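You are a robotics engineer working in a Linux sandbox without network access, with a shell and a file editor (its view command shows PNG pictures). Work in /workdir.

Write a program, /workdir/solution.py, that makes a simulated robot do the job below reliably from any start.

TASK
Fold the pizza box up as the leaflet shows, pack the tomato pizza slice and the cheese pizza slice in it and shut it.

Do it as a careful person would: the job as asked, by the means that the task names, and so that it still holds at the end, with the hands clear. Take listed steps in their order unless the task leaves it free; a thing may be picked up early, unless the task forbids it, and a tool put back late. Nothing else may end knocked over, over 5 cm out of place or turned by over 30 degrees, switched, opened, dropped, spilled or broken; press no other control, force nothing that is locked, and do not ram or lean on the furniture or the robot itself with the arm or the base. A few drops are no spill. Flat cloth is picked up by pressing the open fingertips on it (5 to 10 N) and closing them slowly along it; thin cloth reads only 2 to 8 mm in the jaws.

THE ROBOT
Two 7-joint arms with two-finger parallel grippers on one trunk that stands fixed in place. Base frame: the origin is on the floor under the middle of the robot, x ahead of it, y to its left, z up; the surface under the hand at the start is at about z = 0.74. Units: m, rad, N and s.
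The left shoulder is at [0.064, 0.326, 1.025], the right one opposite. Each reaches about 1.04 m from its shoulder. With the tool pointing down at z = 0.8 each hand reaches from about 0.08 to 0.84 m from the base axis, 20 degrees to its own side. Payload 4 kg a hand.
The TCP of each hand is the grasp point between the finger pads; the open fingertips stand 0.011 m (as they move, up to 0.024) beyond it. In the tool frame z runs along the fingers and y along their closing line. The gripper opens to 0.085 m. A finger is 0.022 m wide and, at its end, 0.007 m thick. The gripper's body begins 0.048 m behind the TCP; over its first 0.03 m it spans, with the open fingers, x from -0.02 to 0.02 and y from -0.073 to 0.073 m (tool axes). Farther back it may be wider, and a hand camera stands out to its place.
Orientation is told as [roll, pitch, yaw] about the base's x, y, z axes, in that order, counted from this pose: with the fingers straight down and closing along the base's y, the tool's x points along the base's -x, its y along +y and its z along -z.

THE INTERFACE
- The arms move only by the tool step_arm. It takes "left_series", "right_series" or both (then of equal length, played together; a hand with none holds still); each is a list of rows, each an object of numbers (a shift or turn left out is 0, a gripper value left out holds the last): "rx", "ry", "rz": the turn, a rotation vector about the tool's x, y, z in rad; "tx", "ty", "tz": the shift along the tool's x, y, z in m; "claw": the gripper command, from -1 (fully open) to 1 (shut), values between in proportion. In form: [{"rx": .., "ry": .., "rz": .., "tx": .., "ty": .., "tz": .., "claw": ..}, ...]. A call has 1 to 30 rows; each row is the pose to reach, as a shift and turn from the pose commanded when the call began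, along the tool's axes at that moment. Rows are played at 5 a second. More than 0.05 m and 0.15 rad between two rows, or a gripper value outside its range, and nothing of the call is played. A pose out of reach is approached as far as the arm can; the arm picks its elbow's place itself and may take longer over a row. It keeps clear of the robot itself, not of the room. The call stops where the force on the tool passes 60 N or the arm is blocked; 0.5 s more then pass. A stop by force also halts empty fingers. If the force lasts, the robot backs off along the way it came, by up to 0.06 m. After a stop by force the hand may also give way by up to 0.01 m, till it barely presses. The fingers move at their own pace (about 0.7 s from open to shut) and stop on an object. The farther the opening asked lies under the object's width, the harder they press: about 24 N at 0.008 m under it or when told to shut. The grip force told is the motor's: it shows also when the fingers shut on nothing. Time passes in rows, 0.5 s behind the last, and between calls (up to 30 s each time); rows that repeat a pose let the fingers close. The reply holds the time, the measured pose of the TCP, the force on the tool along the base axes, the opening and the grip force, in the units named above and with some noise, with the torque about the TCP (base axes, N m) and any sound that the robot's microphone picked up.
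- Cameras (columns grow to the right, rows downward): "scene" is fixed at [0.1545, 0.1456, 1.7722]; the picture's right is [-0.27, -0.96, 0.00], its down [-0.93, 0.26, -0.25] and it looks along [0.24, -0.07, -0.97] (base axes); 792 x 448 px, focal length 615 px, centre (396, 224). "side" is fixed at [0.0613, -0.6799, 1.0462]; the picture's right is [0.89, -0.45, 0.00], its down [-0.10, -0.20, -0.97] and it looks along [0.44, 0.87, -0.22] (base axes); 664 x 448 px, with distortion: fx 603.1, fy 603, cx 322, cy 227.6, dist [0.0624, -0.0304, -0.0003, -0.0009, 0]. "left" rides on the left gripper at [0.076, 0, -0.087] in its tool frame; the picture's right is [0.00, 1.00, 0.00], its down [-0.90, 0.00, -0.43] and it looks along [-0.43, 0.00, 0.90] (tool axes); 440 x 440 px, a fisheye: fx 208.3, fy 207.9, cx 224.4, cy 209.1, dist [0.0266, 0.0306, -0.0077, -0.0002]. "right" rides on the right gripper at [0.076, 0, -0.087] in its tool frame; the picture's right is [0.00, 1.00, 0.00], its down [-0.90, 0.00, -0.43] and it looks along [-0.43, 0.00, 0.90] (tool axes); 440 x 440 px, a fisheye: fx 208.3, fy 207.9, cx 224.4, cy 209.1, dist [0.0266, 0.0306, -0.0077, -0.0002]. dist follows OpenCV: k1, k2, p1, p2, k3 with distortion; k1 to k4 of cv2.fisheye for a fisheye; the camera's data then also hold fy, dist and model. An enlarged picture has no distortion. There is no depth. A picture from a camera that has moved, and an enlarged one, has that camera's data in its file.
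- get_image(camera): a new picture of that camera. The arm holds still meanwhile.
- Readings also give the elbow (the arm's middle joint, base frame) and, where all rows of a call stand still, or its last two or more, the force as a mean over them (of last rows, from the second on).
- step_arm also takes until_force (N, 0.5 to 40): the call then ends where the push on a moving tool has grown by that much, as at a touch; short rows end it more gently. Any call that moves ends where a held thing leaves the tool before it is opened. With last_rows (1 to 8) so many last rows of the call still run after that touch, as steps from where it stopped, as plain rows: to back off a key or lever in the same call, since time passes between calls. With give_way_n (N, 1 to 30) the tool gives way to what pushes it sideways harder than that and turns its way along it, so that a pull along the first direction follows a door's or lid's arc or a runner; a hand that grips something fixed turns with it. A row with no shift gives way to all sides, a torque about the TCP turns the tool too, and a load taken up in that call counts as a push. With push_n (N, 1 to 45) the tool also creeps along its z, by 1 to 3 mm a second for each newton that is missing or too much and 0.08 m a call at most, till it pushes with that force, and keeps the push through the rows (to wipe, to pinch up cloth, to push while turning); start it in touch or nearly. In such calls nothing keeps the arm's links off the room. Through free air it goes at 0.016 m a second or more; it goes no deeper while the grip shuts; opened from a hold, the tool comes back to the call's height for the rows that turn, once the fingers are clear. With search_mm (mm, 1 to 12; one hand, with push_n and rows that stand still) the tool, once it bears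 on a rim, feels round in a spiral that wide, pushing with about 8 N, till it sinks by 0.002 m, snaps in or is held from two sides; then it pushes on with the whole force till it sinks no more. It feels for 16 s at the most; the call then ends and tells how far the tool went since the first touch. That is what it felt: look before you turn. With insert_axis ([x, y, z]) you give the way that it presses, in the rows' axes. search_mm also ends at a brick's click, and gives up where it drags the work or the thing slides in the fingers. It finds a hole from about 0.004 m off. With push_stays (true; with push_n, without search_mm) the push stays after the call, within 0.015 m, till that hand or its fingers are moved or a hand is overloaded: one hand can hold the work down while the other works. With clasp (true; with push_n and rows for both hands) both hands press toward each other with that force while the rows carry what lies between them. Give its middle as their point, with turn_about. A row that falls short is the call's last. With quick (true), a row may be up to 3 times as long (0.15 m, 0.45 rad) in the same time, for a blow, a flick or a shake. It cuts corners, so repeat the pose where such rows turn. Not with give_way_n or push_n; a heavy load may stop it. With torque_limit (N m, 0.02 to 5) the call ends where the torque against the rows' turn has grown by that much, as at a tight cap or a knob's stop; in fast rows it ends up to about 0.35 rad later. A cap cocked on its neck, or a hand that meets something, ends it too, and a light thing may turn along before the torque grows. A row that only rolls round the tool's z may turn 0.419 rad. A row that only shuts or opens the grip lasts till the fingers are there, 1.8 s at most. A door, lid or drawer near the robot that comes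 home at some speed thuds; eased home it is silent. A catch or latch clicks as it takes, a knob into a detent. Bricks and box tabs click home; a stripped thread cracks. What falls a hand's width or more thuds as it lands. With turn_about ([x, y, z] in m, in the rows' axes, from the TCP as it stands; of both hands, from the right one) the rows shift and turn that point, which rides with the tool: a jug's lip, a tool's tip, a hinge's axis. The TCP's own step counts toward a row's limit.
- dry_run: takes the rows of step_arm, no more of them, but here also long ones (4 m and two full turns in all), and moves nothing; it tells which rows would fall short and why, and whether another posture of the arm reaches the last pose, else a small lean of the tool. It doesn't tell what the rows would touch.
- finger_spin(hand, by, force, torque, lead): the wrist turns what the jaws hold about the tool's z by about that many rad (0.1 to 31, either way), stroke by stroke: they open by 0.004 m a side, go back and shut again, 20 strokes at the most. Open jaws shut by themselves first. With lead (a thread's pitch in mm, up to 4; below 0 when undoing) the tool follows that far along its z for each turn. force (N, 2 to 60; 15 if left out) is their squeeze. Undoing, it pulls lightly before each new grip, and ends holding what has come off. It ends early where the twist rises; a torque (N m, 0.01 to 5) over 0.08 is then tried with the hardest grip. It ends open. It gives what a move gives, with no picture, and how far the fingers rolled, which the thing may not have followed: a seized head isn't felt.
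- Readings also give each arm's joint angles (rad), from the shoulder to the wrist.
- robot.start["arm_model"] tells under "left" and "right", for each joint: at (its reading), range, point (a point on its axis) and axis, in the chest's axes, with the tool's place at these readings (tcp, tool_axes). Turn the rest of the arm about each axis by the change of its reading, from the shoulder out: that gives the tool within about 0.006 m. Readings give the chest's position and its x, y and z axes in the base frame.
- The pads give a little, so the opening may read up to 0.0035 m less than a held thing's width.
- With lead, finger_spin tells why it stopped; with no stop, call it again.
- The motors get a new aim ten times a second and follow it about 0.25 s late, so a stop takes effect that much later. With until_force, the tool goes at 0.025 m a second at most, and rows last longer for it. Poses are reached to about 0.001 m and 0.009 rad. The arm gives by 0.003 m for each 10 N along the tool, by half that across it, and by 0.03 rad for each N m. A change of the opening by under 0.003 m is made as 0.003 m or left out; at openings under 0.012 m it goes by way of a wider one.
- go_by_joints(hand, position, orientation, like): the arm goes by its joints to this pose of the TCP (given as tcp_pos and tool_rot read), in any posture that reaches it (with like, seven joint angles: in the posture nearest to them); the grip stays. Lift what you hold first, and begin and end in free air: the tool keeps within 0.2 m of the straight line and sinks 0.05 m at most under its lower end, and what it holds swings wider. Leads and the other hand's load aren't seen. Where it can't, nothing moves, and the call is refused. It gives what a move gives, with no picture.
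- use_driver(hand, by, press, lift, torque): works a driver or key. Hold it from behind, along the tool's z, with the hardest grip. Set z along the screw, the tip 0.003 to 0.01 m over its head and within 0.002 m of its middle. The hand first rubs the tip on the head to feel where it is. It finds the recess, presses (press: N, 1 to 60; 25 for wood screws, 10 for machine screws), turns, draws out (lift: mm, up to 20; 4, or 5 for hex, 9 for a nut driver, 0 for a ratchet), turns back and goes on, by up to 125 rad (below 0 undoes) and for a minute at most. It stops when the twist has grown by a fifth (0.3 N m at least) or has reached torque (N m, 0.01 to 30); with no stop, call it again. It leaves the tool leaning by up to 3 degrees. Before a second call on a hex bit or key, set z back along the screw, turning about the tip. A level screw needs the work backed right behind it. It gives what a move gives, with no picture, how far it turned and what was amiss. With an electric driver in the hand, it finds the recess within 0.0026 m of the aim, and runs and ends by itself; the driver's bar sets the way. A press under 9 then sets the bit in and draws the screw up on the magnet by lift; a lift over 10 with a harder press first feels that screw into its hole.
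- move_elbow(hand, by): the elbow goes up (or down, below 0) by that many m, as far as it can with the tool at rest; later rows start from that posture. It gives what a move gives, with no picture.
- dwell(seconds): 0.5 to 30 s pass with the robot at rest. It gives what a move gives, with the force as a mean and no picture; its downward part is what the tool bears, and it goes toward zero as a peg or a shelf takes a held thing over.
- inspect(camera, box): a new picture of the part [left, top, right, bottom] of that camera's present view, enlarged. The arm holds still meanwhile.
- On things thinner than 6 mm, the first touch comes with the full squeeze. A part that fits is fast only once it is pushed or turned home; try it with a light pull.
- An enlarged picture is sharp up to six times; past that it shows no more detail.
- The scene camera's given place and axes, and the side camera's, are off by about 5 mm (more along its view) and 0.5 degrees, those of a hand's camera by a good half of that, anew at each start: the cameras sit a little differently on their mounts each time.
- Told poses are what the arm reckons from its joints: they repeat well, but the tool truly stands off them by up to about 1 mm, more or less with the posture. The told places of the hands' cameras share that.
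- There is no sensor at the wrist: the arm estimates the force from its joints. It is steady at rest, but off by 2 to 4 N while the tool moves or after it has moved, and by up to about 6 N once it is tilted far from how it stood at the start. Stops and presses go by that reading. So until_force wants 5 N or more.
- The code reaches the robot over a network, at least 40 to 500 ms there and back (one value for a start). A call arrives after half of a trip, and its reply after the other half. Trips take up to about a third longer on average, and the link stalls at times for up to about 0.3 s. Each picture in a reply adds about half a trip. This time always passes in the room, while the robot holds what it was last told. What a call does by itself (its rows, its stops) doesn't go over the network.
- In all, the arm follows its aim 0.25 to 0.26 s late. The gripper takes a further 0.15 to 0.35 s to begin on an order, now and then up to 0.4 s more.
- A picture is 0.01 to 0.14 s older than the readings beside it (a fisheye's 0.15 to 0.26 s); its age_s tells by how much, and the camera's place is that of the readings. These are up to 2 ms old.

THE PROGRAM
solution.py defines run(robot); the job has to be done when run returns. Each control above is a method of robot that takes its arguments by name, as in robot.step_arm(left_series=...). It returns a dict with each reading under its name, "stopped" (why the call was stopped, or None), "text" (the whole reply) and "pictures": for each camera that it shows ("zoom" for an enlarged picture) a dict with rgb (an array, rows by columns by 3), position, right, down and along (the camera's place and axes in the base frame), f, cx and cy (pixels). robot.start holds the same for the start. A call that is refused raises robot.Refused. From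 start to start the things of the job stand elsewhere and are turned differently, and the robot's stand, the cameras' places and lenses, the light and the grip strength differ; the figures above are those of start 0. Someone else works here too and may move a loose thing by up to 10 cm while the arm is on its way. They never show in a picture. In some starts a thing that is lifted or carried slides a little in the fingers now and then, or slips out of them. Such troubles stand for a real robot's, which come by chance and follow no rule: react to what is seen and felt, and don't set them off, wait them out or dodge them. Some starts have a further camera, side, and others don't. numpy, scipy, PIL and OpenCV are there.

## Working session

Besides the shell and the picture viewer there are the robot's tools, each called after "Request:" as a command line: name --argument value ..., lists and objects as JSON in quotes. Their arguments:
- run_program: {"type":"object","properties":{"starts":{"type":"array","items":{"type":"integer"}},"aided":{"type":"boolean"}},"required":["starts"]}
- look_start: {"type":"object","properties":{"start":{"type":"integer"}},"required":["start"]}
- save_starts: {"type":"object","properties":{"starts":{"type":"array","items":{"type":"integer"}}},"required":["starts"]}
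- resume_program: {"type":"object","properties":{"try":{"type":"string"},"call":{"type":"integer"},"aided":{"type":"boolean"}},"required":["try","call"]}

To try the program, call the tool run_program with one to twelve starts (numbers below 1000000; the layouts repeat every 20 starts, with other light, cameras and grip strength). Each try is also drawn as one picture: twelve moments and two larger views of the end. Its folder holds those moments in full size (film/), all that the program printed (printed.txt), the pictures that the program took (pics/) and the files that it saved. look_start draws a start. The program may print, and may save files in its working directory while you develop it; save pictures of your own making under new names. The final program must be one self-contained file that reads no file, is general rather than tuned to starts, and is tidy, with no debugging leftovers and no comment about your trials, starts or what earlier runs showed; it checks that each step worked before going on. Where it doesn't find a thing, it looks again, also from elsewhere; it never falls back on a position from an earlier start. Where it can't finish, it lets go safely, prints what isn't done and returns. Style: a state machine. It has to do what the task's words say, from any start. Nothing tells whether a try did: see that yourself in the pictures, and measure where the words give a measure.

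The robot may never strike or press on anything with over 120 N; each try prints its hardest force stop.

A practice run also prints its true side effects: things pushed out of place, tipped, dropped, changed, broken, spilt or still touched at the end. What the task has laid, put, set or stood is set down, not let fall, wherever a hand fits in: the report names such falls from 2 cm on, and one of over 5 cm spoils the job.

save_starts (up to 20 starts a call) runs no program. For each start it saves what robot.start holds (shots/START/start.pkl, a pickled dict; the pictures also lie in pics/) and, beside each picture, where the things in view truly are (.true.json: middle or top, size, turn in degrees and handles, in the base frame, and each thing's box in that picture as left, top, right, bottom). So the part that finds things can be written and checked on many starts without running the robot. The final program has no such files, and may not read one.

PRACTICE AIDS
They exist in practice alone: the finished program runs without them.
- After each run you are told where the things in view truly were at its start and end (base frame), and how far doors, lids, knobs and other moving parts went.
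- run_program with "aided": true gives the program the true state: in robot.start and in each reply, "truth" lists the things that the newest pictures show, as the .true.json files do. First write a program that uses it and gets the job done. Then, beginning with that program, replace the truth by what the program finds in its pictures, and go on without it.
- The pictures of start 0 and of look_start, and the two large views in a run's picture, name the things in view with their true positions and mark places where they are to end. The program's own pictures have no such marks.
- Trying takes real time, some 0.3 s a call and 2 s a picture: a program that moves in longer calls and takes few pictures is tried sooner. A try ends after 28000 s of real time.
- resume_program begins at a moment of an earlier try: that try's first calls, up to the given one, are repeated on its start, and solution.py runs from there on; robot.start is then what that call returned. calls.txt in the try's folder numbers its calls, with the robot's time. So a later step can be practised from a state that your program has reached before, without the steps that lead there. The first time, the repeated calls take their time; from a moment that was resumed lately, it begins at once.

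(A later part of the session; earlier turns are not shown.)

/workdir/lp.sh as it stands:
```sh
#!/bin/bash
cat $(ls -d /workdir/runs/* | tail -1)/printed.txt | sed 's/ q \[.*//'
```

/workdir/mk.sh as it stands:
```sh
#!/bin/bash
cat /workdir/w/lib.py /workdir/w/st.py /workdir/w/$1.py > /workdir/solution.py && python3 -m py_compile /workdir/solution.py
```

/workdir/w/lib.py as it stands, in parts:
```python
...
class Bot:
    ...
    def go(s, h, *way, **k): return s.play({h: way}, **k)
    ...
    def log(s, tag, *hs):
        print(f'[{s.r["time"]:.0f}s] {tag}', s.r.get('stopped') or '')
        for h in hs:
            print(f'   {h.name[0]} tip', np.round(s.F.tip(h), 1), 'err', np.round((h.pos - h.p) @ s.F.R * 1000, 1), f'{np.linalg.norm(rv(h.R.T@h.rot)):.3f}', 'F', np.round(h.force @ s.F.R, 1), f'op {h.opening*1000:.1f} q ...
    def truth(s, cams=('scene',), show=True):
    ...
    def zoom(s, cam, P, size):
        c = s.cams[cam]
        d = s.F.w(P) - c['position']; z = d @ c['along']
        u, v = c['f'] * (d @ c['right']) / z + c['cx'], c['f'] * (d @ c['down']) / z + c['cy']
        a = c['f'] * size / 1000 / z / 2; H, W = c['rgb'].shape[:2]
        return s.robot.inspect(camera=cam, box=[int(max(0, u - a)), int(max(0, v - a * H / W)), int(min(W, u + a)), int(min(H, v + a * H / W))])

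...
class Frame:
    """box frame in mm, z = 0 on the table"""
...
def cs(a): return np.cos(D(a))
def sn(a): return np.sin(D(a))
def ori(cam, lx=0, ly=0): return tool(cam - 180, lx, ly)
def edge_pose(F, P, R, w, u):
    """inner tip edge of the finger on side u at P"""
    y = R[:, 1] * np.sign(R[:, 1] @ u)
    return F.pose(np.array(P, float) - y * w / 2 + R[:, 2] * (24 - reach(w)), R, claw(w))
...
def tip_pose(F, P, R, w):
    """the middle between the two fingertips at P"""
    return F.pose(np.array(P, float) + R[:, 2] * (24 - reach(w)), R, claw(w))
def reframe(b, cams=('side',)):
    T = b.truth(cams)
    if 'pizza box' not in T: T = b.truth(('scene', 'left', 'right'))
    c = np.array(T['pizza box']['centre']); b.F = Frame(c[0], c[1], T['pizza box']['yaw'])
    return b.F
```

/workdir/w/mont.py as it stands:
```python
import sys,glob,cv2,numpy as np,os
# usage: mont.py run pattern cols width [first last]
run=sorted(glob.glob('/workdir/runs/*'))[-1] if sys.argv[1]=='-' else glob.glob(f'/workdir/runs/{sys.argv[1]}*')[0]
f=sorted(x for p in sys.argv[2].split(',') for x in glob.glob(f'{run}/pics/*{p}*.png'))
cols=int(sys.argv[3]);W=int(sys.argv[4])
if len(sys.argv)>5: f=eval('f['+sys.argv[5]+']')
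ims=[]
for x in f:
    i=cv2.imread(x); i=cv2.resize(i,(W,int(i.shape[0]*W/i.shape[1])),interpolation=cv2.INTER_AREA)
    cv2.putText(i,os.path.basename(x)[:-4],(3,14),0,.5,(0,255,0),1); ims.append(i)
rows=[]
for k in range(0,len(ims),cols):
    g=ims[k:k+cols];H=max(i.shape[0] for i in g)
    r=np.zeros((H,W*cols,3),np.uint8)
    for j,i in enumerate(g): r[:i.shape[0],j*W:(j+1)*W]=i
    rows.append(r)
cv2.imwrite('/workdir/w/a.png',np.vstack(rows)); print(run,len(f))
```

Request:
resume_program --try "024_start1" --call 143 --aided true

```text
start 1: the program ran to its end; ended at 316 s after 33 calls; force stops 0; side effects: carry is still touched; picture: runs/028_start1/film.png
truly, at the start (base frame, m): pizza box middle [0.409, 0.178, 0.741], turned 0.0 degrees; tomato pizza slice middle [0.425, -0.104, 0.757], turned 1.0 degrees; pizza box inside top [0.409, 0.18, 0.743], turned 0.0 degrees; cheese pizza slice middle [0.513, -0.103, 0.757], turned 1.0 degrees; clear pane middle [0.473, -0.25, 0.794], turned 0.0 degrees; pizza box right side middle [0.515, 0.177, 0.741], turned to 0.0 degrees (shut 90.0, open 0.0); pizza box right back ear middle [0.516, 0.288, 0.741], turned to 0.0 degrees (shut 90.0, open 0.0); pizza box back wall middle [0.41, 0.289, 0.741], turned to -0.0 degrees (shut 90.0, open 0.0); pizza box right front ear middle [0.514, 0.065, 0.741], turned to -0.0 degrees (shut 90.0, open 0.0); pizza board middle [0.469, -0.103, 0.744], turned -89.0 degrees; pizza box front wall middle [0.408, 0.068, 0.741], turned to -0.0 degrees (shut 90.0, open 0.0); yellow sign middle [0.473, -0.31, 0.765], turned 0.0 degrees; pane holder middle [0.473, -0.28, 0.752], turned 0.0 degrees; leaflet middle [0.783, 0.156, 0.873], turned -104.0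 degrees; pizza box wall top middle [0.408, 0.04, 0.741], turned to 0.0 degrees (shut 90.0, open 0.0); pizza box right lid wing middle [0.507, 0.397, 0.741], turned to 0.0 degrees (shut 90.0, open 0.0)
truly, at the end (base frame, m): pizza box middle [0.414, 0.177, 0.741], turned -1.0 degrees; tomato pizza slice middle [0.425, -0.104, 0.757], turned 1.0 degrees; pizza box inside top [0.414, 0.179, 0.743], turned -1.0 degrees; cheese pizza slice middle [0.513, -0.103, 0.757], turned 1.0 degrees; pizza box back wall middle [0.416, 0.288, 0.742], turned to 0.7 degrees (shut 90.0, open 0.0); pizza box inner wall middle [0.412, 0.082, 0.8], turned to 34.8 degrees (shut 90.0, open 0.0); pizza box right back ear middle [0.47, 0.26, 0.765], turned to 87.0 degrees (shut 90.0, open 0.0); pizza box left back ear middle [0.361, 0.262, 0.766], turned to 87.7 degrees (shut 90.0, open 0.0); pizza box wall top middle [0.411, 0.062, 0.783], turned to 56.4 degrees (shut 90.0, open 0.0); pizza box front wall middle [0.412, 0.076, 0.761], turned to 52.3 degrees (shut 90.0, open 0.0); pizza box left front ear middle [0.36, 0.093, 0.766], turned to 87.0 degrees (shut 90.0, open 0.0); pizza box right front ear middle [0.464, 0.091, 0.766], turned to 87.3 degrees (shut 90.0, open 0.0); pizza box right side middle [0.495, 0.175, 0.766], turned to 89.9 degrees (shut 90.0, open 0.0); pizza box left side middle [0.332, 0.179, 0.766], turned to 89.4 degrees (shut 90.0, open 0.0); pizza box lid middle [0.418, 0.393, 0.742], turned to -0.7 degrees (shut 90.0, open 0.0); pizza box right lid wing middle [0.514, 0.394, 0.742], turned to 0.0 degrees (shut 90.0, open 0.0)
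truly, parts that move: pizza box right side turns from 90 (shut) to 0 (open) degrees: 0 at the start, 0 to 90 on the way, 89.9 at the end; pizza box right back ear turns from 90 (shut) to 0 (open) degrees: 0 at the start, 0 to 87 on the way, 87 at the end; pizza box back wall turns from 90 (shut) to 0 (open) degrees: -0 at the start, -0 to 0.7 on the way, 0.7 at the end; pizza box right front ear turns from 90 (shut) to 0 (open) degrees: -0 at the start, -0 to 90.1 on the way, 87.3 at the end; pizza box front wall turns from 90 (shut) to 0 (open) degrees: -0 at the start, -0 to 90.5 on the way, 52.3 at the end; pizza box wall top turns from 90 (shut) to 0 (open) degrees: 0 at the start, 0 to 97.9 on the way, 56.4 at the end; pizza box right lid wing turns from 90 (shut) to 0 (open) degrees: 0 at the start, 0 to 0 on the way, 0 at the end; pizza box left back ear turns from 90 (shut) to 0 (open) degrees: 87.7 at the start, 87.7 to 87.7 on the way, 87.7 at the end
3  2.7] 0.005 F [0.7 1.6 4.8] op 52.0 q [ 0.6  0.9 -0.6  1.4 -2.5 -1.  -1.3]
   TRUTH ([0.414, 0.18, 0.741], -1.0, 0) fw=90 iw=34 lbe=88 lfe=91 ls=90 rbe=87 rfe=90 rs=90 wt=96
[302s] roll -62 22 
   r tip [ -0.8 -83.7  23. ] err [-0.8  3.1  4.1] 0.009 F [0.7 3.9 6. ] op 52.0 q [ 0.5  0.9 -0.6  1.4 -2.5 -1.  -1.3]
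   TRUTH ([0.414, 0.18, 0.741], -1.0, 0) fw=90 iw=47 lbe=88 lfe=90 ls=90 rbe=87 rfe=90 rs=90 wt=98
[303s] roll -68 21 
   r tip [ -1.  -88.8  18.1] err [-1.   4.1  0.2] 0.007 F [1.6 6.3 2.3] op 51.2 q [ 0.5  0.9 -0.6  1.5 -2.5 -0.9 -1.3]
   TRUTH ([0.414, 0.179, 0.741], -1.0, 0) fw=90 iw=51 lbe=88 lfe=90 ls=90 rbe=87 rfe=90 rs=90 wt=98
[305s] roll -73 24 
   r tip [ -1.9 -93.4  20.7] err [-1.9  4.5 -0.2] 0.008 F [0.7 7.  1.2] op 51.2 q [ 0.5  0.9 -0.6  1.5 -2.5 -0.9 -1.3]
   TRUTH ([0.414, 0.179, 0.741], -1.0, 0) fw=88 iw=56 lbe=88 lfe=90 ls=90 rbe=87 rfe=90 rs=90 wt=97
[306s] roll -78 27 
   r tip [ -1.8 -97.8  23.5] err [-1.8  5.  -0.4] 0.010 F [0.6 8.3 0.3] op 51.2 q [ 0.5  0.9 -0.6  1.5 -2.5 -0.9 -1.3]
   TRUTH ([0.414, 0.179, 0.741], -1.0, 0) fw=89 iw=62 lbe=88 lfe=90 ls=90 rbe=87 rfe=90 rs=90 wt=97
[307s] roll -82 27 
   r tip [ -1.6 -98.9  24.5] err [-1.6  7.9  0.6] 0.012 F [ 0.9 12.3 -0.3] op 51.6 q [ 0.5  0.9 -0.6  1.5 -2.5 -0.9 -1.3]
   TRUTH ([0.414, 0.178, 0.741], -1.0, 0) fw=89 iw=62 lbe=88 lfe=90 ls=90 rbe=87 rfe=90 rs=90 wt=97
[309s] roll -86 27 
   r tip [  -1.8 -100.7   25. ] err [-1.8  9.9  1.1] 0.017 F [ 1.  14.9  0.7] op 52.0 q [ 0.5  0.9 -0.6  1.5 -2.5 -0.9 -1.3]
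   TRUTH ([0.414, 0.177, 0.741], -1.0, 0) bw=1 fw=89 iw=62 lbe=88 lfe=90 ls=90 l=-1 rbe=87 rfe=90 rs=90 wt=97
[310s] roll -86 23 
   r tip [  -1.8 -101.1   24.9] err [-1.8  9.4  5. ] 0.025 F [-0.7 12.1  7.3] op 52.0 q [ 0.5  0.9 -0.6  1.5 -2.5 -0.9 -1.3]
   TRUTH ([0.414, 0.177, 0.741], -1.0, 0) bw=1 fw=89 iw=62 lbe=88 lfe=90 ls=90 l=-1 rbe=87 rfe=90 rs=90 wt=97
[311s] roll -86 19 
   r tip [  -1.7 -100.8   24.3] err [-1.7  9.6  8.4] 0.029 F [-1.7 11.  12. ] op 52.0 q [ 0.5  0.9 -0.6  1.5 -2.5 -0.9 -1.3]
   TRUTH ([0.414, 0.177, 0.741], -1.0, 0) bw=1 fw=89 iw=62 lbe=88 lfe=90 ls=90 l=-1 rbe=87 rfe=90 rs=90 wt=97
[312s] roll -86 15 
   r tip [ -1.  -99.7  21.5] err [-1.  10.6  9.6] 0.032 F [-0.1 11.6 13.5] op 52.4 q [ 0.5  0.9 -0.6  1.5 -2.5 -0.9 -1.3]
   TRUTH ([0.414, 0.177, 0.741], -1.0, 0) bw=1 fw=89 iw=62 lbe=88 lfe=90 ls=90 l=-1 rbe=87 rfe=90 rs=90 wt=97
   TRUTH ([0.414, 0.177, 0.741], -1.0, 0) bw=1 fw=52 iw=35 lbe=88 lfe=87 ls=89 l=-1 rbe=87 rfe=87 rs=90 wt=56
```

```bash
cd /workdir && ./lp.sh | cut -c1-120 | head -12
```

```text
   TRUTH ([0.413, 0.18, 0.741], -1.0, 0) fw=52 iw=19 lbe=88 lfe=87 ls=87 rbe=87 rfe=87 rs=88 wt=38
[295s] roll 
   r tip [  0.3 -90.   57.3] err [ 0.4 -0.6  0.4] 0.005 F [ 1.9 -1.5  3.2] op 50.4
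   TRUTH ([0.413, 0.18, 0.741], -1.0, 0) fw=90 iw=24 lbe=88 lfe=91 ls=87 rbe=87 rfe=90 rs=88 wt=51
[297s] roll -54 48 
   r tip [ -0.4 -78.6  46.3] err [-0.3  0.3  1.4] 0.005 F [ 0.9 -0.3  3.1] op 51.2
   TRUTH ([0.413, 0.18, 0.741], -1.0, 0) fw=90 iw=30 lbe=88 lfe=92 ls=88 rbe=87 rfe=90 rs=88 wt=65
[299s] roll -52 38 
   r tip [ -0.3 -75.6  36.4] err [-0.3  1.3  1.5] 0.004 F [0.4 0.4 4.3] op 52.0
   TRUTH ([0.413, 0.18, 0.741], -1.0, 0) fw=90 iw=33 lbe=88 lfe=92 ls=88 rbe=87 rfe=90 rs=89 wt=78
[300s] roll -56 28 
   r tip [ -0.5 -78.6  27.6] err [-0.5  2.3  2.7] 0.005 F [0.7 1.6 4.8] op 52.0
```

```bash
cd /workdir && python3 w/mont.py - zoom 2 664; grep -h -A12 '"pizza box inner wall"' runs/028*/pics/*side.true.json 2>/dev/null | head -40; ls runs/028*/pics | tail; cat runs/028*/pics/$(ls runs/028*/pics | grep side.json | tail -3 | head -1) | head -c 1500
```

```text
/workdir/runs/028_start1 3
202_side.json
202_side.png
204_side.json
204_side.png
205_zoom.json
205_zoom.png
208_side.json
208_side.png
209_zoom.json
209_zoom.png
{"position": [0.0276, 0.8869, 1.1002], "right": [-0.8537, -0.5208, 0.0], "down": [-0.1678, 0.275, -0.9467], "along": [0.4931, -0.8081, -0.3222], "f": 537.4, "cx": 322.0, "cy": 227.6, "fy": 537.3, "dist": [0.0624, -0.0304, -0.0003, -0.0009, 0], "model": "radial", "age_s": 0.092}
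```

View /workdir/w/a.png

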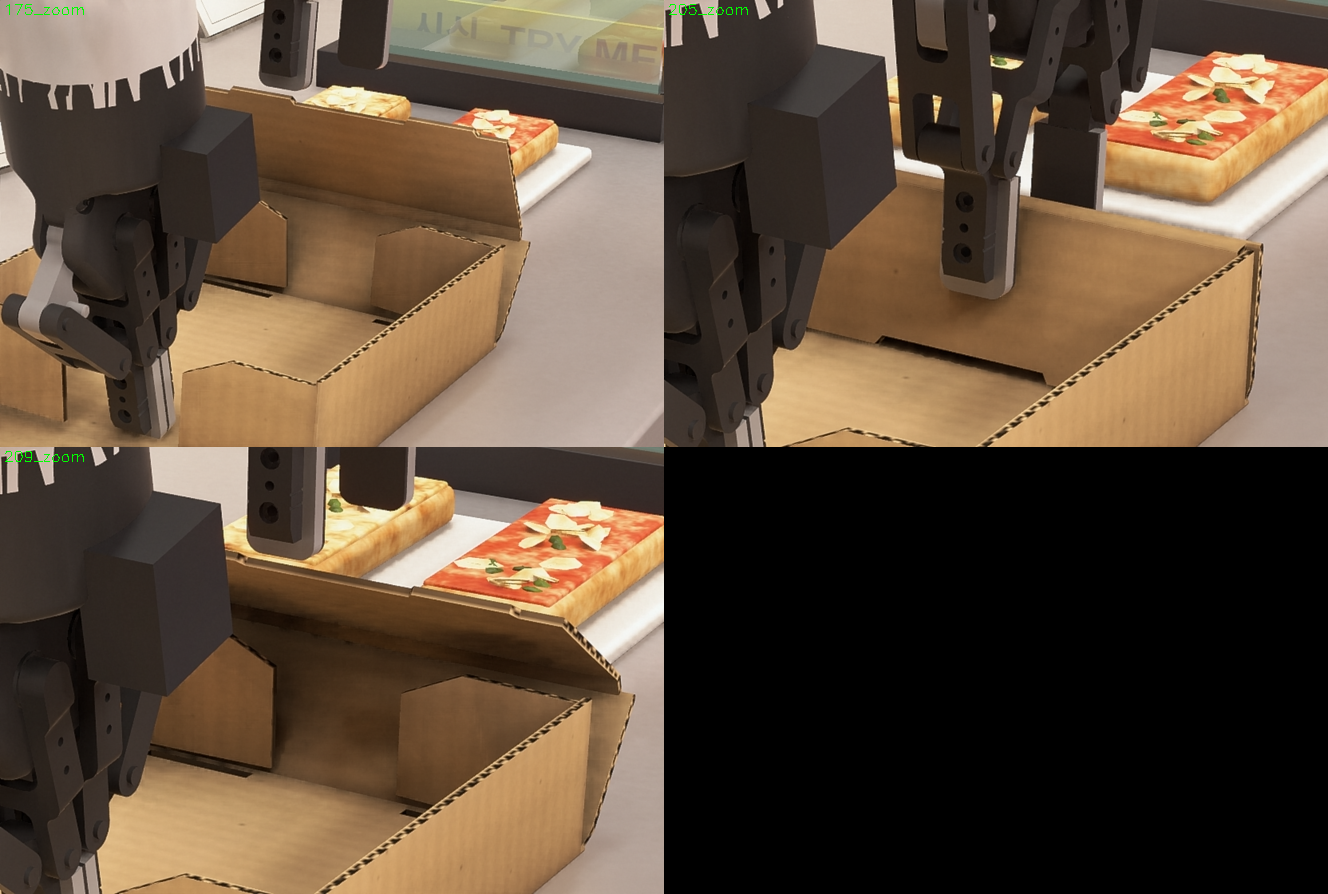

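```bash
cd /workdir
cat > w/e10.py <<'EOF'
def run(robot):
    b = Bot(robot); L, R = b.L, b.Rr
    F = b.F = Frame(0.412, 0.18, -1)
    L.p, L.R, L.claw = tip_pose(F, [0, 68, 3 - 17], ori(0, 0, 12), 0)
    F = reframe(b)
    h = R; Rr = ori(180); Ra = ori(180, 0, -6)
    A = lambda y, z, w=50: edge_pose(F, [0, y, z], Ra, w, -Y)
    B = lambda y, z, w=50: edge_pose(F, [0, y, z], Rr, w, Y)
    for y, z in ((-57, 70), (-51, 60), (-50, 50), (-52, 43)):
        b.go(h, A(y, z), v=.004, hold=1); b.log(f'inner {y} {z}', h); b.truth(('side',))
    b.go(h, A(-55, 70), A(-90, 110), v=.012); b.truth(('side',))
    b.go(h, B(-150, 110), B(-150, 52), v=.02)
    for y, z in ((-128, 52), (-105, 58), (-88, 60), (-80, 58), (-77, 52), (-75, 46), (-73, 40), (-72, 33), (-73, 27), (-76, 22)):
        b.go(h, B(y, z), v=.004, hold=1); b.log(f'roll {y} {z}', h); b.truth(('side',))
    b.zoom('side', [0, -86, 40], 200)
    b.go(h, B(-75, 22, 14), hold=3);  b.log('near', h); b.truth(('side',))
    b.go(h, tip_pose(F, [0, -83.2, 20], Rr, 0), hold=4); b.log('shut', h); b.truth(('side',))
    b.go(h, tip_pose(F, [0, -83.2, 12], Rr, 0), v=.002, hold=1); b.log(f'drag', h); b.truth(('side',))
    b.go(h, tip_pose(F, [0, -83.2, 22], Rr, 30), hold=4); b.go(h, tip_pose(F, [0, -83.2, 90], Rr, 30)); b.truth(('side',)); b.zoom('side', [0, -86, 40], 200)
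EOF
./mk.sh e10
cat > lp.sh <<'EOF'
#!/bin/bash
cat $(ls -d /workdir/runs/* | tail -1)/printed.txt | sed 's/ q \[.*//' | awk '{ if ($0 ~ /^\[/) printf "\n%s", $0; else printf " |%s", $0 } END {print ""}' | sed 's/   */ /g; s/TRUTH //g' | tail -${1:-100}
EOF
```

```text
(no output)
```

Request:
resume_program --try "024_start1" --call 122 --aided true

```text
start 1: the program ran to its end; ended at 299 s after 45 calls; force stops 0; side effects: carry is still touched; carry inner is still touched; picture: runs/029_start1/film.png
truly, at the start (base frame, m): pizza box middle [0.409, 0.178, 0.741], turned 0.0 degrees; tomato pizza slice middle [0.425, -0.104, 0.757], turned 1.0 degrees; pizza box inside top [0.409, 0.18, 0.743], turned 0.0 degrees; cheese pizza slice middle [0.513, -0.103, 0.757], turned 1.0 degrees; clear pane middle [0.473, -0.25, 0.794], turned 0.0 degrees; pizza box right side middle [0.515, 0.177, 0.741], turned to 0.0 degrees (shut 90.0, open 0.0); pizza box right back ear middle [0.516, 0.288, 0.741], turned to 0.0 degrees (shut 90.0, open 0.0); pizza box back wall middle [0.41, 0.289, 0.741], turned to -0.0 degrees (shut 90.0, open 0.0); pizza box right front ear middle [0.514, 0.065, 0.741], turned to -0.0 degrees (shut 90.0, open 0.0); pizza board middle [0.469, -0.103, 0.744], turned -89.0 degrees; pizza box front wall middle [0.408, 0.068, 0.741], turned to -0.0 degrees (shut 90.0, open 0.0); yellow sign middle [0.473, -0.31, 0.765], turned 0.0 degrees; pane holder middle [0.473, -0.28, 0.752], turned 0.0 degrees; leaflet middle [0.783, 0.156, 0.873], turned -104.0 degrees; pizza box wall top middle [0.408, 0.04, 0.741], turned to 0.0 degrees (shut 90.0, open 0.0); pizza box right lid wing middle [0.507, 0.397, 0.741], turned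 to 0.0 degrees (shut 90.0, open 0.0)
truly, at the end (base frame, m): pizza box middle [0.414, 0.179, 0.741], turned -1.0 degrees; tomato pizza slice middle [0.425, -0.104, 0.757], turned 1.0 degrees; pizza box inside top [0.414, 0.181, 0.743], turned -1.0 degrees; cheese pizza slice middle [0.513, -0.103, 0.757], turned 1.0 degrees; pizza box back wall middle [0.416, 0.29, 0.742], turned to 0.8 degrees (shut 90.0, open 0.0); pizza box inner wall middle [0.412, 0.073, 0.808], turned to 25.6 degrees (shut 90.0, open 0.0); pizza box right back ear middle [0.47, 0.263, 0.766], turned to 87.0 degrees (shut 90.0, open 0.0); pizza box left back ear middle [0.36, 0.265, 0.766], turned to 87.7 degrees (shut 90.0, open 0.0); pizza box wall top middle [0.412, 0.063, 0.783], turned to 36.6 degrees (shut 90.0, open 0.0); pizza box front wall middle [0.412, 0.078, 0.761], turned to 52.2 degrees (shut 90.0, open 0.0); pizza box left front ear middle [0.359, 0.096, 0.767], turned to 87.0 degrees (shut 90.0, open 0.0); pizza box right front ear middle [0.465, 0.094, 0.766], turned to 86.7 degrees (shut 90.0, open 0.0); pizza box right side middle [0.496, 0.178, 0.766], turned to 88.5 degrees (shut 90.0, open 0.0); pizza box left side middle [0.331, 0.181, 0.766], turned to 87.8 degrees (shut 90.0, open 0.0); pizza box lid middle [0.417, 0.396, 0.742], turned to -0.8 degrees (shut 90.0, open 0.0); pizza box left lid wing middle [0.322, 0.401, 0.742], turned to 0.0 degrees (shut 90.0, open 0.0)
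truly, parts that move: pizza box right side turns from 90 (shut) to 0 (open) degrees: 0 at the start, 0 to 88.9 on the way, 88.5 at the end; pizza box right back ear turns from 90 (shut) to 0 (open) degrees: 0 at the start, 0 to 87.1 on the way, 87 at the end; pizza box back wall turns from 90 (shut) to 0 (open) degrees: -0 at the start, -0 to 0.8 on the way, 0.8 at the end; pizza box right front ear turns from 90 (shut) to 0 (open) degrees: -0 at the start, -0 to 90.1 on the way, 86.7 at the end; pizza box front wall turns from 90 (shut) to 0 (open) degrees: -0 at the start, -0 to 90.6 on the way, 52.2 at the end; pizza box wall top turns from 90 (shut) to 0 (open) degrees: 0 at the start, 0 to 67.9 on the way, 36.6 at the end; pizza box right lid wing turns from 90 (shut) to 0 (open) degrees: 0 at the start, 0 to 0 on the way, 0 at the end; pizza box inner wall turns from 90 (shut) to 0 (open) degrees: 33.5 at the start, 25.5 to 48.7 on the way, 25.6 at the end
 0.9 -0.6  1.5 -2.6 -1.  -1.3]
   TRUTH ([0.413, 0.18, 0.741], -1.0, 0) fw=90 iw=26 lbe=88 lfe=90 ls=88 rbe=87 rfe=90 rs=89 wt=36
[281s] roll -77 52 
   r tip [  -1.1 -102.    49.7] err [-1.  -0.1  0.8] 0.005 F [-0.2 -0.4  5. ] op 51.6 q [ 0.5  0.9 -0.6  1.5 -2.6 -1.  -1.3]
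   TRUTH ([0.413, 0.18, 0.741], -1.0, 0) fw=86 iw=28 lbe=88 lfe=89 ls=88 rbe=87 rfe=89 rs=89 wt=42
[282s] roll -75 46 
   r tip [ -1.1 -99.9  44.4] err [-1.1 -0.   1.5] 0.005 F [-0.2 -0.   6.1] op 52.4 q [ 0.5  0.9 -0.6  1.5 -2.6 -1.  -1.3]
   TRUTH ([0.413, 0.18, 0.741], -1.0, 0) fw=80 iw=33 lbe=88 lfe=89 ls=88 rbe=87 rfe=89 rs=89 wt=51
[284s] roll -73 40 
   r tip [ -1.1 -98.   37.7] err [-1.1 -0.   0.8] 0.004 F [0.9 0.8 5.3] op 53.2 q [ 0.5  0.9 -0.6  1.5 -2.5 -1.  -1.3]
   TRUTH ([0.413, 0.18, 0.741], -1.0, 0) fw=76 iw=36 lbe=88 lfe=88 ls=88 rbe=87 rfe=88 rs=89 wt=55
[286s] roll -72 33 
   r tip [ -0.8 -97.   30.6] err [-0.9 -0.   0.7] 0.003 F [1.2 0.6 4. ] op 54.0 q [ 0.5  0.9 -0.6  1.5 -2.5 -1.  -1.3]
   TRUTH ([0.413, 0.18, 0.741], -1.0, 0) fw=72 iw=38 lbe=88 lfe=88 ls=88 rbe=87 rfe=88 rs=89 wt=57
[287s] roll -73 27 
   r tip [ -0.7 -98.1  24.9] err [-0.8 -0.1  1. ] 0.004 F [-0.3  0.3  5.6] op 54.4 q [ 0.5  0.9 -0.6  1.5 -2.5 -0.9 -1.3]
   TRUTH ([0.413, 0.18, 0.741], -1.0, 0) fw=68 iw=41 lbe=88 lfe=88 ls=88 rbe=87 rfe=88 rs=89 wt=62
[288s] roll -76 22 
   r tip [  -0.8 -100.9   20.1] err [-0.8  0.1  1.2] 0.004 F [-0.6  0.9  4.4] op 54.8 q [ 0.5  0.9 -0.6  1.5 -2.5 -0.9 -1.3]
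   TRUTH ([0.413, 0.18, 0.741], -1.0, 0) fw=64 iw=42 lbe=88 lfe=87 ls=88 rbe=87 rfe=87 rs=89 wt=65
[290s] near 
   r tip [ -0.5 -81.4  23.8] err [-0.6  0.5  1.5] 0.007 F [-0.8 -0.2  6.1] op 35.2 q [ 0.6  0.9 -0.6  1.4 -2.5 -1.  -1.3]
   TRUTH ([0.413, 0.18, 0.741], -1.0, 0) fw=86 iw=40 lbe=88 lfe=89 ls=88 rbe=87 rfe=89 rs=88 wt=59
[292s] shut 
   r tip [ -0.6 -82.3  23.7] err [-0.7  0.8  3.9] 0.007 F [-1.5 -0.2  9.3] op 35.2 q [ 0.6  0.9 -0.6  1.4 -2.5 -1.  -1.3]
   TRUTH ([0.413, 0.18, 0.741], -1.0, 0) fw=85 iw=40 lbe=88 lfe=89 ls=88 rbe=87 rfe=89 rs=88 wt=60
[294s] drag 
   r tip [ -0.3 -83.3  19.3] err [-0.3 -0.1  7.5] 0.003 F [-2.1 -2.4 15.4] op 35.2 q [ 0.6  1.  -0.6  1.4 -2.5 -1.  -1.3]
   TRUTH ([0.413, 0.18, 0.741], -1.0, 0) fw=85 iw=40 lbe=88 lfe=89 ls=88 rbe=87 rfe=89 rs=88 wt=68
   STOP stopped in row 4 (right hand): the held thing left the tool; the commanded pose is now the measured one
   TRUTH ([0.414, 0.179, 0.741], -1.0, 0) bw=1 fw=53 iw=26 lbe=88 lfe=87 ls=88 l=-1 rbe=87 rfe=87 rs=88 wt=37
```

```bash
cd /workdir && ./lp.sh | sed 's/lbe=[0-9]* //g; s/rbe=[0-9]* //g'
```

```text
 | ([0.413, 0.18, 0.741], -1.0, 0) fw=88 iw=34 lfe=89 ls=87 rfe=90 rs=89 wt=10
[261s] inner -57 70 | r tip [ -0.6 -33.4 70. ] err [-0.7 -1.6 0.5] 0.003 F [ 1. -1.1 4.5] op 50.8 | ([0.413, 0.18, 0.741], -1.0, 0) fw=90 iw=44 lfe=90 ls=87 rfe=90 rs=89 wt=16
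[263s] inner -51 60 | r tip [ -0.6 -27.9 59.3] err [-0.7 -2. -0.2] 0.006 F [-0.7 -0.6 4.7] op 50.8 | ([0.413, 0.18, 0.741], -1.0, 0) fw=91 iw=49 lfe=90 ls=87 rfe=90 rs=89 wt=34
[264s] inner -50 50 | r tip [ -0.1 -25.9 50.2] err [-0.2 -1.1 0.7] 0.005 F [-0.3 -2.1 4.9] op 50.8 | ([0.413, 0.18, 0.741], -1.0, 0) fw=90 iw=49 lfe=90 ls=88 rfe=90 rs=89 wt=52
[266s] inner -52 43 | r tip [ -0.1 -27.3 43.4] err [-0.1 -0.5 0.9] 0.004 F [1.6 0.8 4. ] op 50.4 | ([0.413, 0.18, 0.741], -1.0, 0) fw=90 iw=49 lfe=90 ls=88 rfe=90 rs=89 wt=65 | ([0.413, 0.18, 0.741], -1.0, 0) fw=51 iw=26 lfe=87 ls=88 rfe=87 rs=89 wt=31
[273s] roll -128 52 | r tip [ -0.7 -153.8 47.5] err [-0.6 -0.8 -1.4] 0.004 F [2.3 0. 0.9] op 50.4 | ([0.413, 0.18, 0.741], -1.0, 0) fw=51 iw=26 lfe=87 ls=88 rfe=87 rs=89 wt=31
[276s] roll -105 58 | r tip [ -0.9 -131.3 53.4] err [-0.8 -1.3 -1.5] 0.004 F [ 0.4 -0.1 0.6] op 50.4 | ([0.413, 0.18, 0.741], -1.0, 0) fw=71 iw=26 lfe=88 ls=88 rfe=88 rs=89 wt=34
[278s] roll -88 60 | r tip [ -1.1 -114.2 54.9] err [-1. -1.2 -2. ] 0.003 F [ 2. -0.5 2.9] op 50.4 | ([0.413, 0.18, 0.741], -1.0, 0) fw=86 iw=26 lfe=89 ls=88 rfe=89 rs=89 wt=34
[280s] roll -80 58 | r tip [ -1.1 -106.2 53.4] err [-1. -1.2 -1.5] 0.003 F [ 0.3 -1. 2.1] op 50.8 | ([0.413, 0.18, 0.741], -1.0, 0) fw=90 iw=26 lfe=90 ls=88 rfe=90 rs=89 wt=36
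[281s] roll -77 52 | r tip [ -1.1 -102. 49.7] err [-1. -0.1 0.8] 0.005 F [-0.2 -0.4 5. ] op 51.6 | ([0.413, 0.18, 0.741], -1.0, 0) fw=86 iw=28 lfe=89 ls=88 rfe=89 rs=89 wt=42
[282s] roll -75 46 | r tip [ -1.1 -99.9 44.4] err [-1.1 -0. 1.5] 0.005 F [-0.2 -0. 6.1] op 52.4 | ([0.413, 0.18, 0.741], -1.0, 0) fw=80 iw=33 lfe=89 ls=88 rfe=89 rs=89 wt=51
[284s] roll -73 40 | r tip [ -1.1 -98. 37.7] err [-1.1 -0. 0.8] 0.004 F [0.9 0.8 5.3] op 53.2 | ([0.413, 0.18, 0.741], -1.0, 0) fw=76 iw=36 lfe=88 ls=88 rfe=88 rs=89 wt=55
[286s] roll -72 33 | r tip [ -0.8 -97. 30.6] err [-0.9 -0. 0.7] 0.003 F [1.2 0.6 4. ] op 54.0 | ([0.413, 0.18, 0.741], -1.0, 0) fw=72 iw=38 lfe=88 ls=88 rfe=88 rs=89 wt=57
[287s] roll -73 27 | r tip [ -0.7 -98.1 24.9] err [-0.8 -0.1 1. ] 0.004 F [-0.3 0.3 5.6] op 54.4 | ([0.413, 0.18, 0.741], -1.0, 0) fw=68 iw=41 lfe=88 ls=88 rfe=88 rs=89 wt=62
[288s] roll -76 22 | r tip [ -0.8 -100.9 20.1] err [-0.8 0.1 1.2] 0.004 F [-0.6 0.9 4.4] op 54.8 | ([0.413, 0.18, 0.741], -1.0, 0) fw=64 iw=42 lfe=87 ls=88 rfe=87 rs=89 wt=65
[290s] near | r tip [ -0.5 -81.4 23.8] err [-0.6 0.5 1.5] 0.007 F [-0.8 -0.2 6.1] op 35.2 | ([0.413, 0.18, 0.741], -1.0, 0) fw=86 iw=40 lfe=89 ls=88 rfe=89 rs=88 wt=59
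[292s] shut | r tip [ -0.6 -82.3 23.7] err [-0.7 0.8 3.9] 0.007 F [-1.5 -0.2 9.3] op 35.2 | ([0.413, 0.18, 0.741], -1.0, 0) fw=85 iw=40 lfe=89 ls=88 rfe=89 rs=88 wt=60
[294s] drag | r tip [ -0.3 -83.3 19.3] err [-0.3 -0.1 7.5] 0.003 F [-2.1 -2.4 15.4] op 35.2 | ([0.413, 0.18, 0.741], -1.0, 0) fw=85 iw=40 lfe=89 ls=88 rfe=89 rs=88 wt=68 | STOP stopped in row 4 (right hand): the held thing left the tool; the commanded pose is now the measured one | ([0.414, 0.179, 0.741], -1.0, 0) bw=1 fw=53 iw=26 lfe=87 ls=88 l=-1 rfe=87 rs=88 wt=37
```

```bash
cd /workdir && cat > w/e10.py <<'EOF'
def run(robot):
    b = Bot(robot); L, R = b.L, b.Rr
    F = b.F = Frame(0.412, 0.18, -1)
    L.p, L.R, L.claw = tip_pose(F, [0, 68, 3 - 17], ori(0, 0, 12), 0)
    h = R; Rr = ori(180); Ra = ori(180, 0, -6)
    A = lambda y, z, w=50: edge_pose(F, [0, y, z], Ra, w, -Y)
    B = lambda y, z, w=50: edge_pose(F, [-30, y, z], Rr, w, Y)
    T = lambda tag: (b.log(tag, h), b.truth(('side',)))
    b.go(h, A(-190, 75), A(-192, 8)); b.go(h, A(-191, -1.8), A(-173, -1.8), v=.004)
    for ts in (range(4, 30, 4), range(32, 45, 4), range(48, 61, 4)):
        b.go(h, *[A(-138 - 35 * cs(t), (45 - t / 7) * sn(t) - 2) for t in ts]); T('arc')
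    for y in (-146, -136, -126):
        b.go(h, A(y, 29), v=.004, hold=1); T(f'fold {y}')
    b.go(h, A(-175, 29), A(-170, 8), v=.01); T('back')
    for ts in (range(8, 30, 4), range(32, 60, 4), range(60, 101, 4)):
        b.go(h, *[A(-86.5 - 63 * cs(t), 63 * sn(t) + 1.5) for t in ts]); T('raise')
    b.go(h, A(-100, 110), v=.012); T('free')
    b.go(h, B(-150, 110), B(-150, 55), v=.02)
    for y, z, w in ((-128, 58, 50), (-100, 70, 50), (-74, 72, 50), (-64, 62, 50), (-59, 48, 50), (-58, 38, 40), (-63, 30, 26), (-70, 26, 18)):
        b.go(h, B(y, z, w), v=.004, hold=1); T(f'roll {y} {z}')
    b.go(h, tip_pose(F, [-30, -83.2, 22], Rr, 0), hold=4); T('shut')
    b.go(h, tip_pose(F, [-30, -83.2, 22], Rr, 13), hold=4); T('loose')
    b.go(h, tip_pose(F, [-30, -83.2, 14], Rr, 13), v=.002); T('drag')
    b.zoom('side', [0, -86, 40], 200)
EOF
./mk.sh e10
```

```text
(no output)
```

Request:
resume_program --try "024_start1" --call 111 --aided true

```text
start 1: the program ran to its end; ended at 289 s after 48 calls; force stops 0; side effects: carry is still touched; picture: runs/030_start1/film.png
truly, at the start (base frame, m): pizza box middle [0.409, 0.178, 0.741], turned 0.0 degrees; tomato pizza slice middle [0.425, -0.104, 0.757], turned 1.0 degrees; pizza box inside top [0.409, 0.18, 0.743], turned 0.0 degrees; cheese pizza slice middle [0.513, -0.103, 0.757], turned 1.0 degrees; clear pane middle [0.473, -0.25, 0.794], turned 0.0 degrees; pizza box right side middle [0.515, 0.177, 0.741], turned to 0.0 degrees (shut 90.0, open 0.0); pizza box right back ear middle [0.516, 0.288, 0.741], turned to 0.0 degrees (shut 90.0, open 0.0); pizza box back wall middle [0.41, 0.289, 0.741], turned to -0.0 degrees (shut 90.0, open 0.0); pizza box right front ear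 middle [0.514, 0.065, 0.741], turned to -0.0 degrees (shut 90.0, open 0.0); pizza board middle [0.469, -0.103, 0.744], turned -89.0 degrees; pizza box front wall middle [0.408, 0.068, 0.741], turned to -0.0 degrees (shut 90.0, open 0.0); yellow sign middle [0.473, -0.31, 0.765], turned 0.0 degrees; pane holder middle [0.473, -0.28, 0.752], turned 0.0 degrees; leaflet middle [0.783, 0.156, 0.873], turned -104.0 degrees; pizza box wall top middle [0.408, 0.04, 0.741], turned to 0.0 degrees (shut 90.0, open 0.0); pizza box right lid wing middle [0.507, 0.397, 0.741], turned to 0.0 degrees (shut 90.0, open 0.0)
truly, at the end (base frame, m): pizza box middle [0.414, 0.18, 0.741], turned -1.0 degrees; tomato pizza slice middle [0.425, -0.104, 0.757], turned 1.0 degrees; pizza box inside top [0.414, 0.182, 0.743], turned -1.0 degrees; cheese pizza slice middle [0.513, -0.103, 0.757], turned 1.0 degrees; pizza box left front ear middle [0.359, 0.096, 0.767], turned to 87.0 degrees (shut 90.0, open 0.0); pizza box back wall middle [0.416, 0.291, 0.742], turned to 0.5 degrees (shut 90.0, open 0.0); pizza box front wall middle [0.412, 0.069, 0.742], turned to -0.1 degrees (shut 90.0, open 0.0); pizza box right back ear middle [0.47, 0.264, 0.766], turned to 87.0 degrees (shut 90.0, open 0.0); pizza box left back ear middle [0.36, 0.265, 0.766], turned to 87.7 degrees (shut 90.0, open 0.0); pizza box wall top middle [0.411, 0.042, 0.742], turned to -0.0 degrees (shut 90.0, open 0.0); pizza box inner wall middle [0.411, 0.024, 0.76], turned to 52.1 degrees (shut 90.0, open 0.0); pizza box right front ear middle [0.465, 0.094, 0.766], turned to 86.5 degrees (shut 90.0, open 0.0); pizza box left side middle [0.331, 0.181, 0.766], turned to 87.5 degrees (shut 90.0, open 0.0); pizza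 box right side middle [0.496, 0.179, 0.766], turned to 89.2 degrees (shut 90.0, open 0.0); pizza box lid middle [0.417, 0.396, 0.742], turned to -0.5 degrees (shut 90.0, open 0.0); pizza box right lid wing middle [0.513, 0.398, 0.742], turned to 0.0 degrees (shut 90.0, open 0.0)
truly, parts that move: pizza box right side turns from 90 (shut) to 0 (open) degrees: 0 at the start, 0 to 91.9 on the way, 89.2 at the end; pizza box right back ear turns from 90 (shut) to 0 (open) degrees: 0 at the start, -22.9 to 146.5 on the way, 87 at the end; pizza box back wall turns from 90 (shut) to 0 (open) degrees: -0 at the start, -0 to 0.5 on the way, 0.5 at the end; pizza box right front ear turns from 90 (shut) to 0 (open) degrees: -0 at the start, -0 to 86.7 on the way, 86.5 at the end; pizza box front wall turns from 90 (shut) to 0 (open) degrees: -0 at the start, -0.3 to 11.2 on the way, -0.1 at the end; pizza box wall top turns from 90 (shut) to 0 (open) degrees: 0 at the start, 0 to 13.8 on the way, -0 at the end; pizza box right lid wing turns from 90 (shut) to 0 (open) degrees: 0 at the start, 0 to 0 on the way, 0 at the end; pizza box left side turns from 90 (shut) to 0 (open) degrees: 88.7 at the start, 87.4 to 91.5 on the way, 87.5 at the end
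be=87 rfe=86 rs=89
[270s] roll -128 58 
   r tip [ -30.8 -152.8   54.2] err [-0.7  0.1 -0.7] 0.003 F [0.3 0.2 0.5] op 50.4 q [ 0.4  0.8 -0.7  1.7 -2.6 -0.9 -1.4]
   TRUTH ([0.413, 0.181, 0.741], -1.0, 0) iw=52 lbe=88 lfe=87 ls=88 rbe=87 rfe=86 rs=89
[273s] roll -100 70 
   r tip [ -30.5 -124.5   66.8] err [-0.4  0.4 -0.1] 0.003 F [1.9 0.1 0.8] op 50.4 q [ 0.5  0.8 -0.7  1.6 -2.6 -0.9 -1.4]
   TRUTH ([0.413, 0.181, 0.741], -1.0, 0) iw=52 lbe=88 lfe=87 ls=88 rbe=87 rfe=86 rs=89
[275s] roll -74 72 
   r tip [-30.5 -98.5  68.2] err [-0.5  0.5 -0.7] 0.003 F [0.9 0.4 1.1] op 50.4 q [ 0.5  0.8 -0.7  1.5 -2.6 -1.  -1.4]
   TRUTH ([0.413, 0.18, 0.741], -1.0, 0) iw=52 lbe=88 lfe=87 ls=88 rbe=87 rfe=86 rs=89
[277s] roll -64 62 
   r tip [-30.2 -88.6  58.4] err [-0.2  0.4 -0.5] 0.003 F [0.6 1.6 1.1] op 50.4 q [ 0.6  0.9 -0.6  1.5 -2.6 -1.  -1.4]
   TRUTH ([0.413, 0.18, 0.741], -1.0, 0) iw=52 lbe=88 lfe=87 ls=88 rbe=87 rfe=86 rs=89
[279s] roll -59 48 
   r tip [-30.3 -84.   44.1] err [-0.2 -0.  -0.8] 0.003 F [ 1.  -0.1  0.6] op 50.4 q [ 0.6  0.9 -0.6  1.5 -2.6 -1.  -1.4]
   TRUTH ([0.414, 0.18, 0.741], -1.0, 0) iw=52 lbe=88 lfe=87 ls=88 rbe=87 rfe=86 rs=89
[281s] roll -58 38 
   r tip [-30.7 -77.2  35.6] err [-0.5  0.8 -0.9] 0.009 F [1.2 0.1 0.9] op 40.4 q [ 0.6  0.9 -0.6  1.5 -2.6 -1.  -1.4]
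   TRUTH ([0.414, 0.18, 0.741], -1.0, 0) iw=52 lbe=88 lfe=87 ls=88 rbe=87 rfe=86 rs=89
[282s] roll -63 30 
   r tip [-30.8 -75.7  29.3] err [-0.6  0.3 -0.6] 0.009 F [0.5 1.1 0. ] op 26.4 q [ 0.6  0.9 -0.6  1.5 -2.5 -1.  -1.4]
   TRUTH ([0.414, 0.18, 0.741], -1.0, 0) iw=52 lbe=88 lfe=87 ls=88 rbe=87 rfe=86 rs=89
[283s] roll -70 26 
   r tip [-30.7 -78.3  26.2] err [-0.4  0.7 -0.1] 0.009 F [1.8 2.2 0.2] op 18.4 q [ 0.6  0.9 -0.6  1.5 -2.5 -0.9 -1.4]
   TRUTH ([0.414, 0.18, 0.741], -1.0, 0) iw=52 lbe=88 lfe=87 ls=88 rbe=87 rfe=86 rs=89
[285s] shut 
   r tip [-30.2 -82.8  21.9] err [-0.1  0.4  0.1] 0.007 F [3.4 0.1 2. ] op 2.8 q [ 0.6  0.9 -0.6  1.5 -2.5 -0.9 -1.4]
   TRUTH ([0.414, 0.18, 0.741], -1.0, 0) iw=52 lbe=88 lfe=90 ls=88 rbe=87 rfe=86 rs=89
[287s] loose 
   r tip [-30.6 -83.   22.2] err [-0.5  0.2 -0.1] 0.006 F [1.2 1.  1.3] op 12.8 q [ 0.6  0.9 -0.6  1.5 -2.5 -0.9 -1.4]
   TRUTH ([0.414, 0.18, 0.741], -1.0, 0) iw=52 lbe=88 lfe=87 ls=88 rbe=87 rfe=86 rs=89
[289s] drag 
   r tip [-31.3 -82.9  13.1] err [-1.2  0.2 -1.2] 0.007 F [ 1.4  1.3 -0.2] op 12.8 q [ 0.6  0.9 -0.6  1.5 -2.5 -0.9 -1.4]
   TRUTH ([0.414, 0.18, 0.741], -1.0, 0) iw=52 lbe=88 lfe=87 ls=88 rbe=87 rfe=86 rs=89
```

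```bash
cd /workdir && ./lp.sh | sed 's/lbe=[0-9]* //g; s/rbe=[0-9]* //g'
```

```text
[246s] arc | r tip [ -0. -157.1 14.3] err [ 0.1 -12.6 -2.4] 0.032 F [ -0.2 -18.7 2.9] op 52.8 | ([0.412, 0.18, 0.741], -1.0, 0) iw=10 lfe=87 ls=88 rfe=87 rs=89 wt=9
[247s] arc | r tip [ 0.2 -152.4 23.2] err [ 0.3 -13.5 -1.2] 0.037 F [ -0.6 -19.9 6.6] op 52.8 | ([0.413, 0.181, 0.741], -1.0, 0) iw=18 lfe=87 ls=88 rfe=87 rs=89 wt=14
[250s] arc | r tip [ 0.2 -142.6 33.6] err [ 0.3 -11.4 4.6] 0.038 F [ -2.4 -19.4 17.5] op 53.6 | ([0.413, 0.181, 0.741], -1.0, 0) iw=43 lfe=87 ls=88 rfe=87 rs=89 wt=6
[251s] fold -146 | r tip [ -0.8 -122.9 25.3] err [-0.6 -1.9 -3.2] 0.013 F [ 0. -1.5 -1.1] op 50.8 | ([0.413, 0.181, 0.741], -1.0, 0) fw=4 iw=71 lfe=87 ls=88 rfe=87 rs=89 wt=5
[253s] fold -136 | r tip [ -0.7 -112.4 27.6] err [-0.5 -1.4 -0.9] 0.010 F [ 0.7 -4.2 2.4] op 50.8 | ([0.413, 0.181, 0.741], -1.0, 0) fw=3 iw=84 lfe=87 ls=88 rfe=87 rs=89 wt=9
[254s] fold -126 | r tip [ -0.6 -101.9 28.3] err [-0.5 -0.9 -0.2] 0.010 F [ 0.8 -3.5 2.1] op 50.8 | ([0.413, 0.181, 0.741], -1.0, 0) fw=7 iw=104 lfe=87 ls=88 rfe=87 rs=89 wt=10
[257s] back | r tip [ -1.5 -144.8 6.4] err [-1.3 0.1 -1.1] 0.005 F [0.8 1.7 1.2] op 50.4 | ([0.413, 0.181, 0.741], -1.0, 0) fw=1 iw=52 lfe=87 ls=88 rfe=87 rs=89 wt=1
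[259s] raise | r tip [ -0.4 -116.9 30. ] err [-0.3 0.1 -0.6] 0.005 F [-0.4 -1.5 -0.7] op 50.8 | ([0.413, 0.181, 0.741], -1.0, 0) fw=10 iw=70 lfe=87 ls=88 rfe=87 rs=89 wt=4
[261s] raise | r tip [ -0.5 -95.9 53.1] err [-0.4 0.7 -0.1] 0.005 F [ 1.3 -1.6 -0.6] op 50.8 | ([0.413, 0.181, 0.741], -1.0, 0) fw=11 iw=94 lfe=87 ls=88 rfe=87 rs=89 wt=8
[264s] raise | r tip [ -0.8 -50.4 62.5] err [-0.7 0.1 -0.5] 0.005 F [ 0.8 1. -0.3] op 50.4 | ([0.413, 0.181, 0.741], -1.0, 0) iw=52 lfe=87 ls=88 rfe=87 rs=89
[266s] free | r tip [ -0.6 -74.6 109.2] err [-0.5 0.2 -0.3] 0.005 F [ 0.8 1.6 -0.4] op 50.4 | ([0.413, 0.181, 0.741], -1.0, 0) iw=52 lfe=87 ls=88 rfe=86 rs=89
[270s] roll -128 58 | r tip [ -30.8 -152.8 54.2] err [-0.7 0.1 -0.7] 0.003 F [0.3 0.2 0.5] op 50.4 | ([0.413, 0.181, 0.741], -1.0, 0) iw=52 lfe=87 ls=88 rfe=86 rs=89
[273s] roll -100 70 | r tip [ -30.5 -124.5 66.8] err [-0.4 0.4 -0.1] 0.003 F [1.9 0.1 0.8] op 50.4 | ([0.413, 0.181, 0.741], -1.0, 0) iw=52 lfe=87 ls=88 rfe=86 rs=89
[275s] roll -74 72 | r tip [-30.5 -98.5 68.2] err [-0.5 0.5 -0.7] 0.003 F [0.9 0.4 1.1] op 50.4 | ([0.413, 0.18, 0.741], -1.0, 0) iw=52 lfe=87 ls=88 rfe=86 rs=89
[277s] roll -64 62 | r tip [-30.2 -88.6 58.4] err [-0.2 0.4 -0.5] 0.003 F [0.6 1.6 1.1] op 50.4 | ([0.413, 0.18, 0.741], -1.0, 0) iw=52 lfe=87 ls=88 rfe=86 rs=89
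[279s] roll -59 48 | r tip [-30.3 -84. 44.1] err [-0.2 -0. -0.8] 0.003 F [ 1. -0.1 0.6] op 50.4 | ([0.414, 0.18, 0.741], -1.0, 0) iw=52 lfe=87 ls=88 rfe=86 rs=89
[281s] roll -58 38 | r tip [-30.7 -77.2 35.6] err [-0.5 0.8 -0.9] 0.009 F [1.2 0.1 0.9] op 40.4 | ([0.414, 0.18, 0.741], -1.0, 0) iw=52 lfe=87 ls=88 rfe=86 rs=89
[282s] roll -63 30 | r tip [-30.8 -75.7 29.3] err [-0.6 0.3 -0.6] 0.009 F [0.5 1.1 0. ] op 26.4 | ([0.414, 0.18, 0.741], -1.0, 0) iw=52 lfe=87 ls=88 rfe=86 rs=89
[283s] roll -70 26 | r tip [-30.7 -78.3 26.2] err [-0.4 0.7 -0.1] 0.009 F [1.8 2.2 0.2] op 18.4 | ([0.414, 0.18, 0.741], -1.0, 0) iw=52 lfe=87 ls=88 rfe=86 rs=89
[285s] shut | r tip [-30.2 -82.8 21.9] err [-0.1 0.4 0.1] 0.007 F [3.4 0.1 2. ] op 2.8 | ([0.414, 0.18, 0.741], -1.0, 0) iw=52 lfe=90 ls=88 rfe=86 rs=89
[287s] loose | r tip [-30.6 -83. 22.2] err [-0.5 0.2 -0.1] 0.006 F [1.2 1. 1.3] op 12.8 | ([0.414, 0.18, 0.741], -1.0, 0) iw=52 lfe=87 ls=88 rfe=86 rs=89
[289s] drag | r tip [-31.3 -82.9 13.1] err [-1.2 0.2 -1.2] 0.007 F [ 1.4 1.3 -0.2] op 12.8 | ([0.414, 0.18, 0.741], -1.0, 0) iw=52 lfe=87 ls=88 rfe=86 rs=89
```

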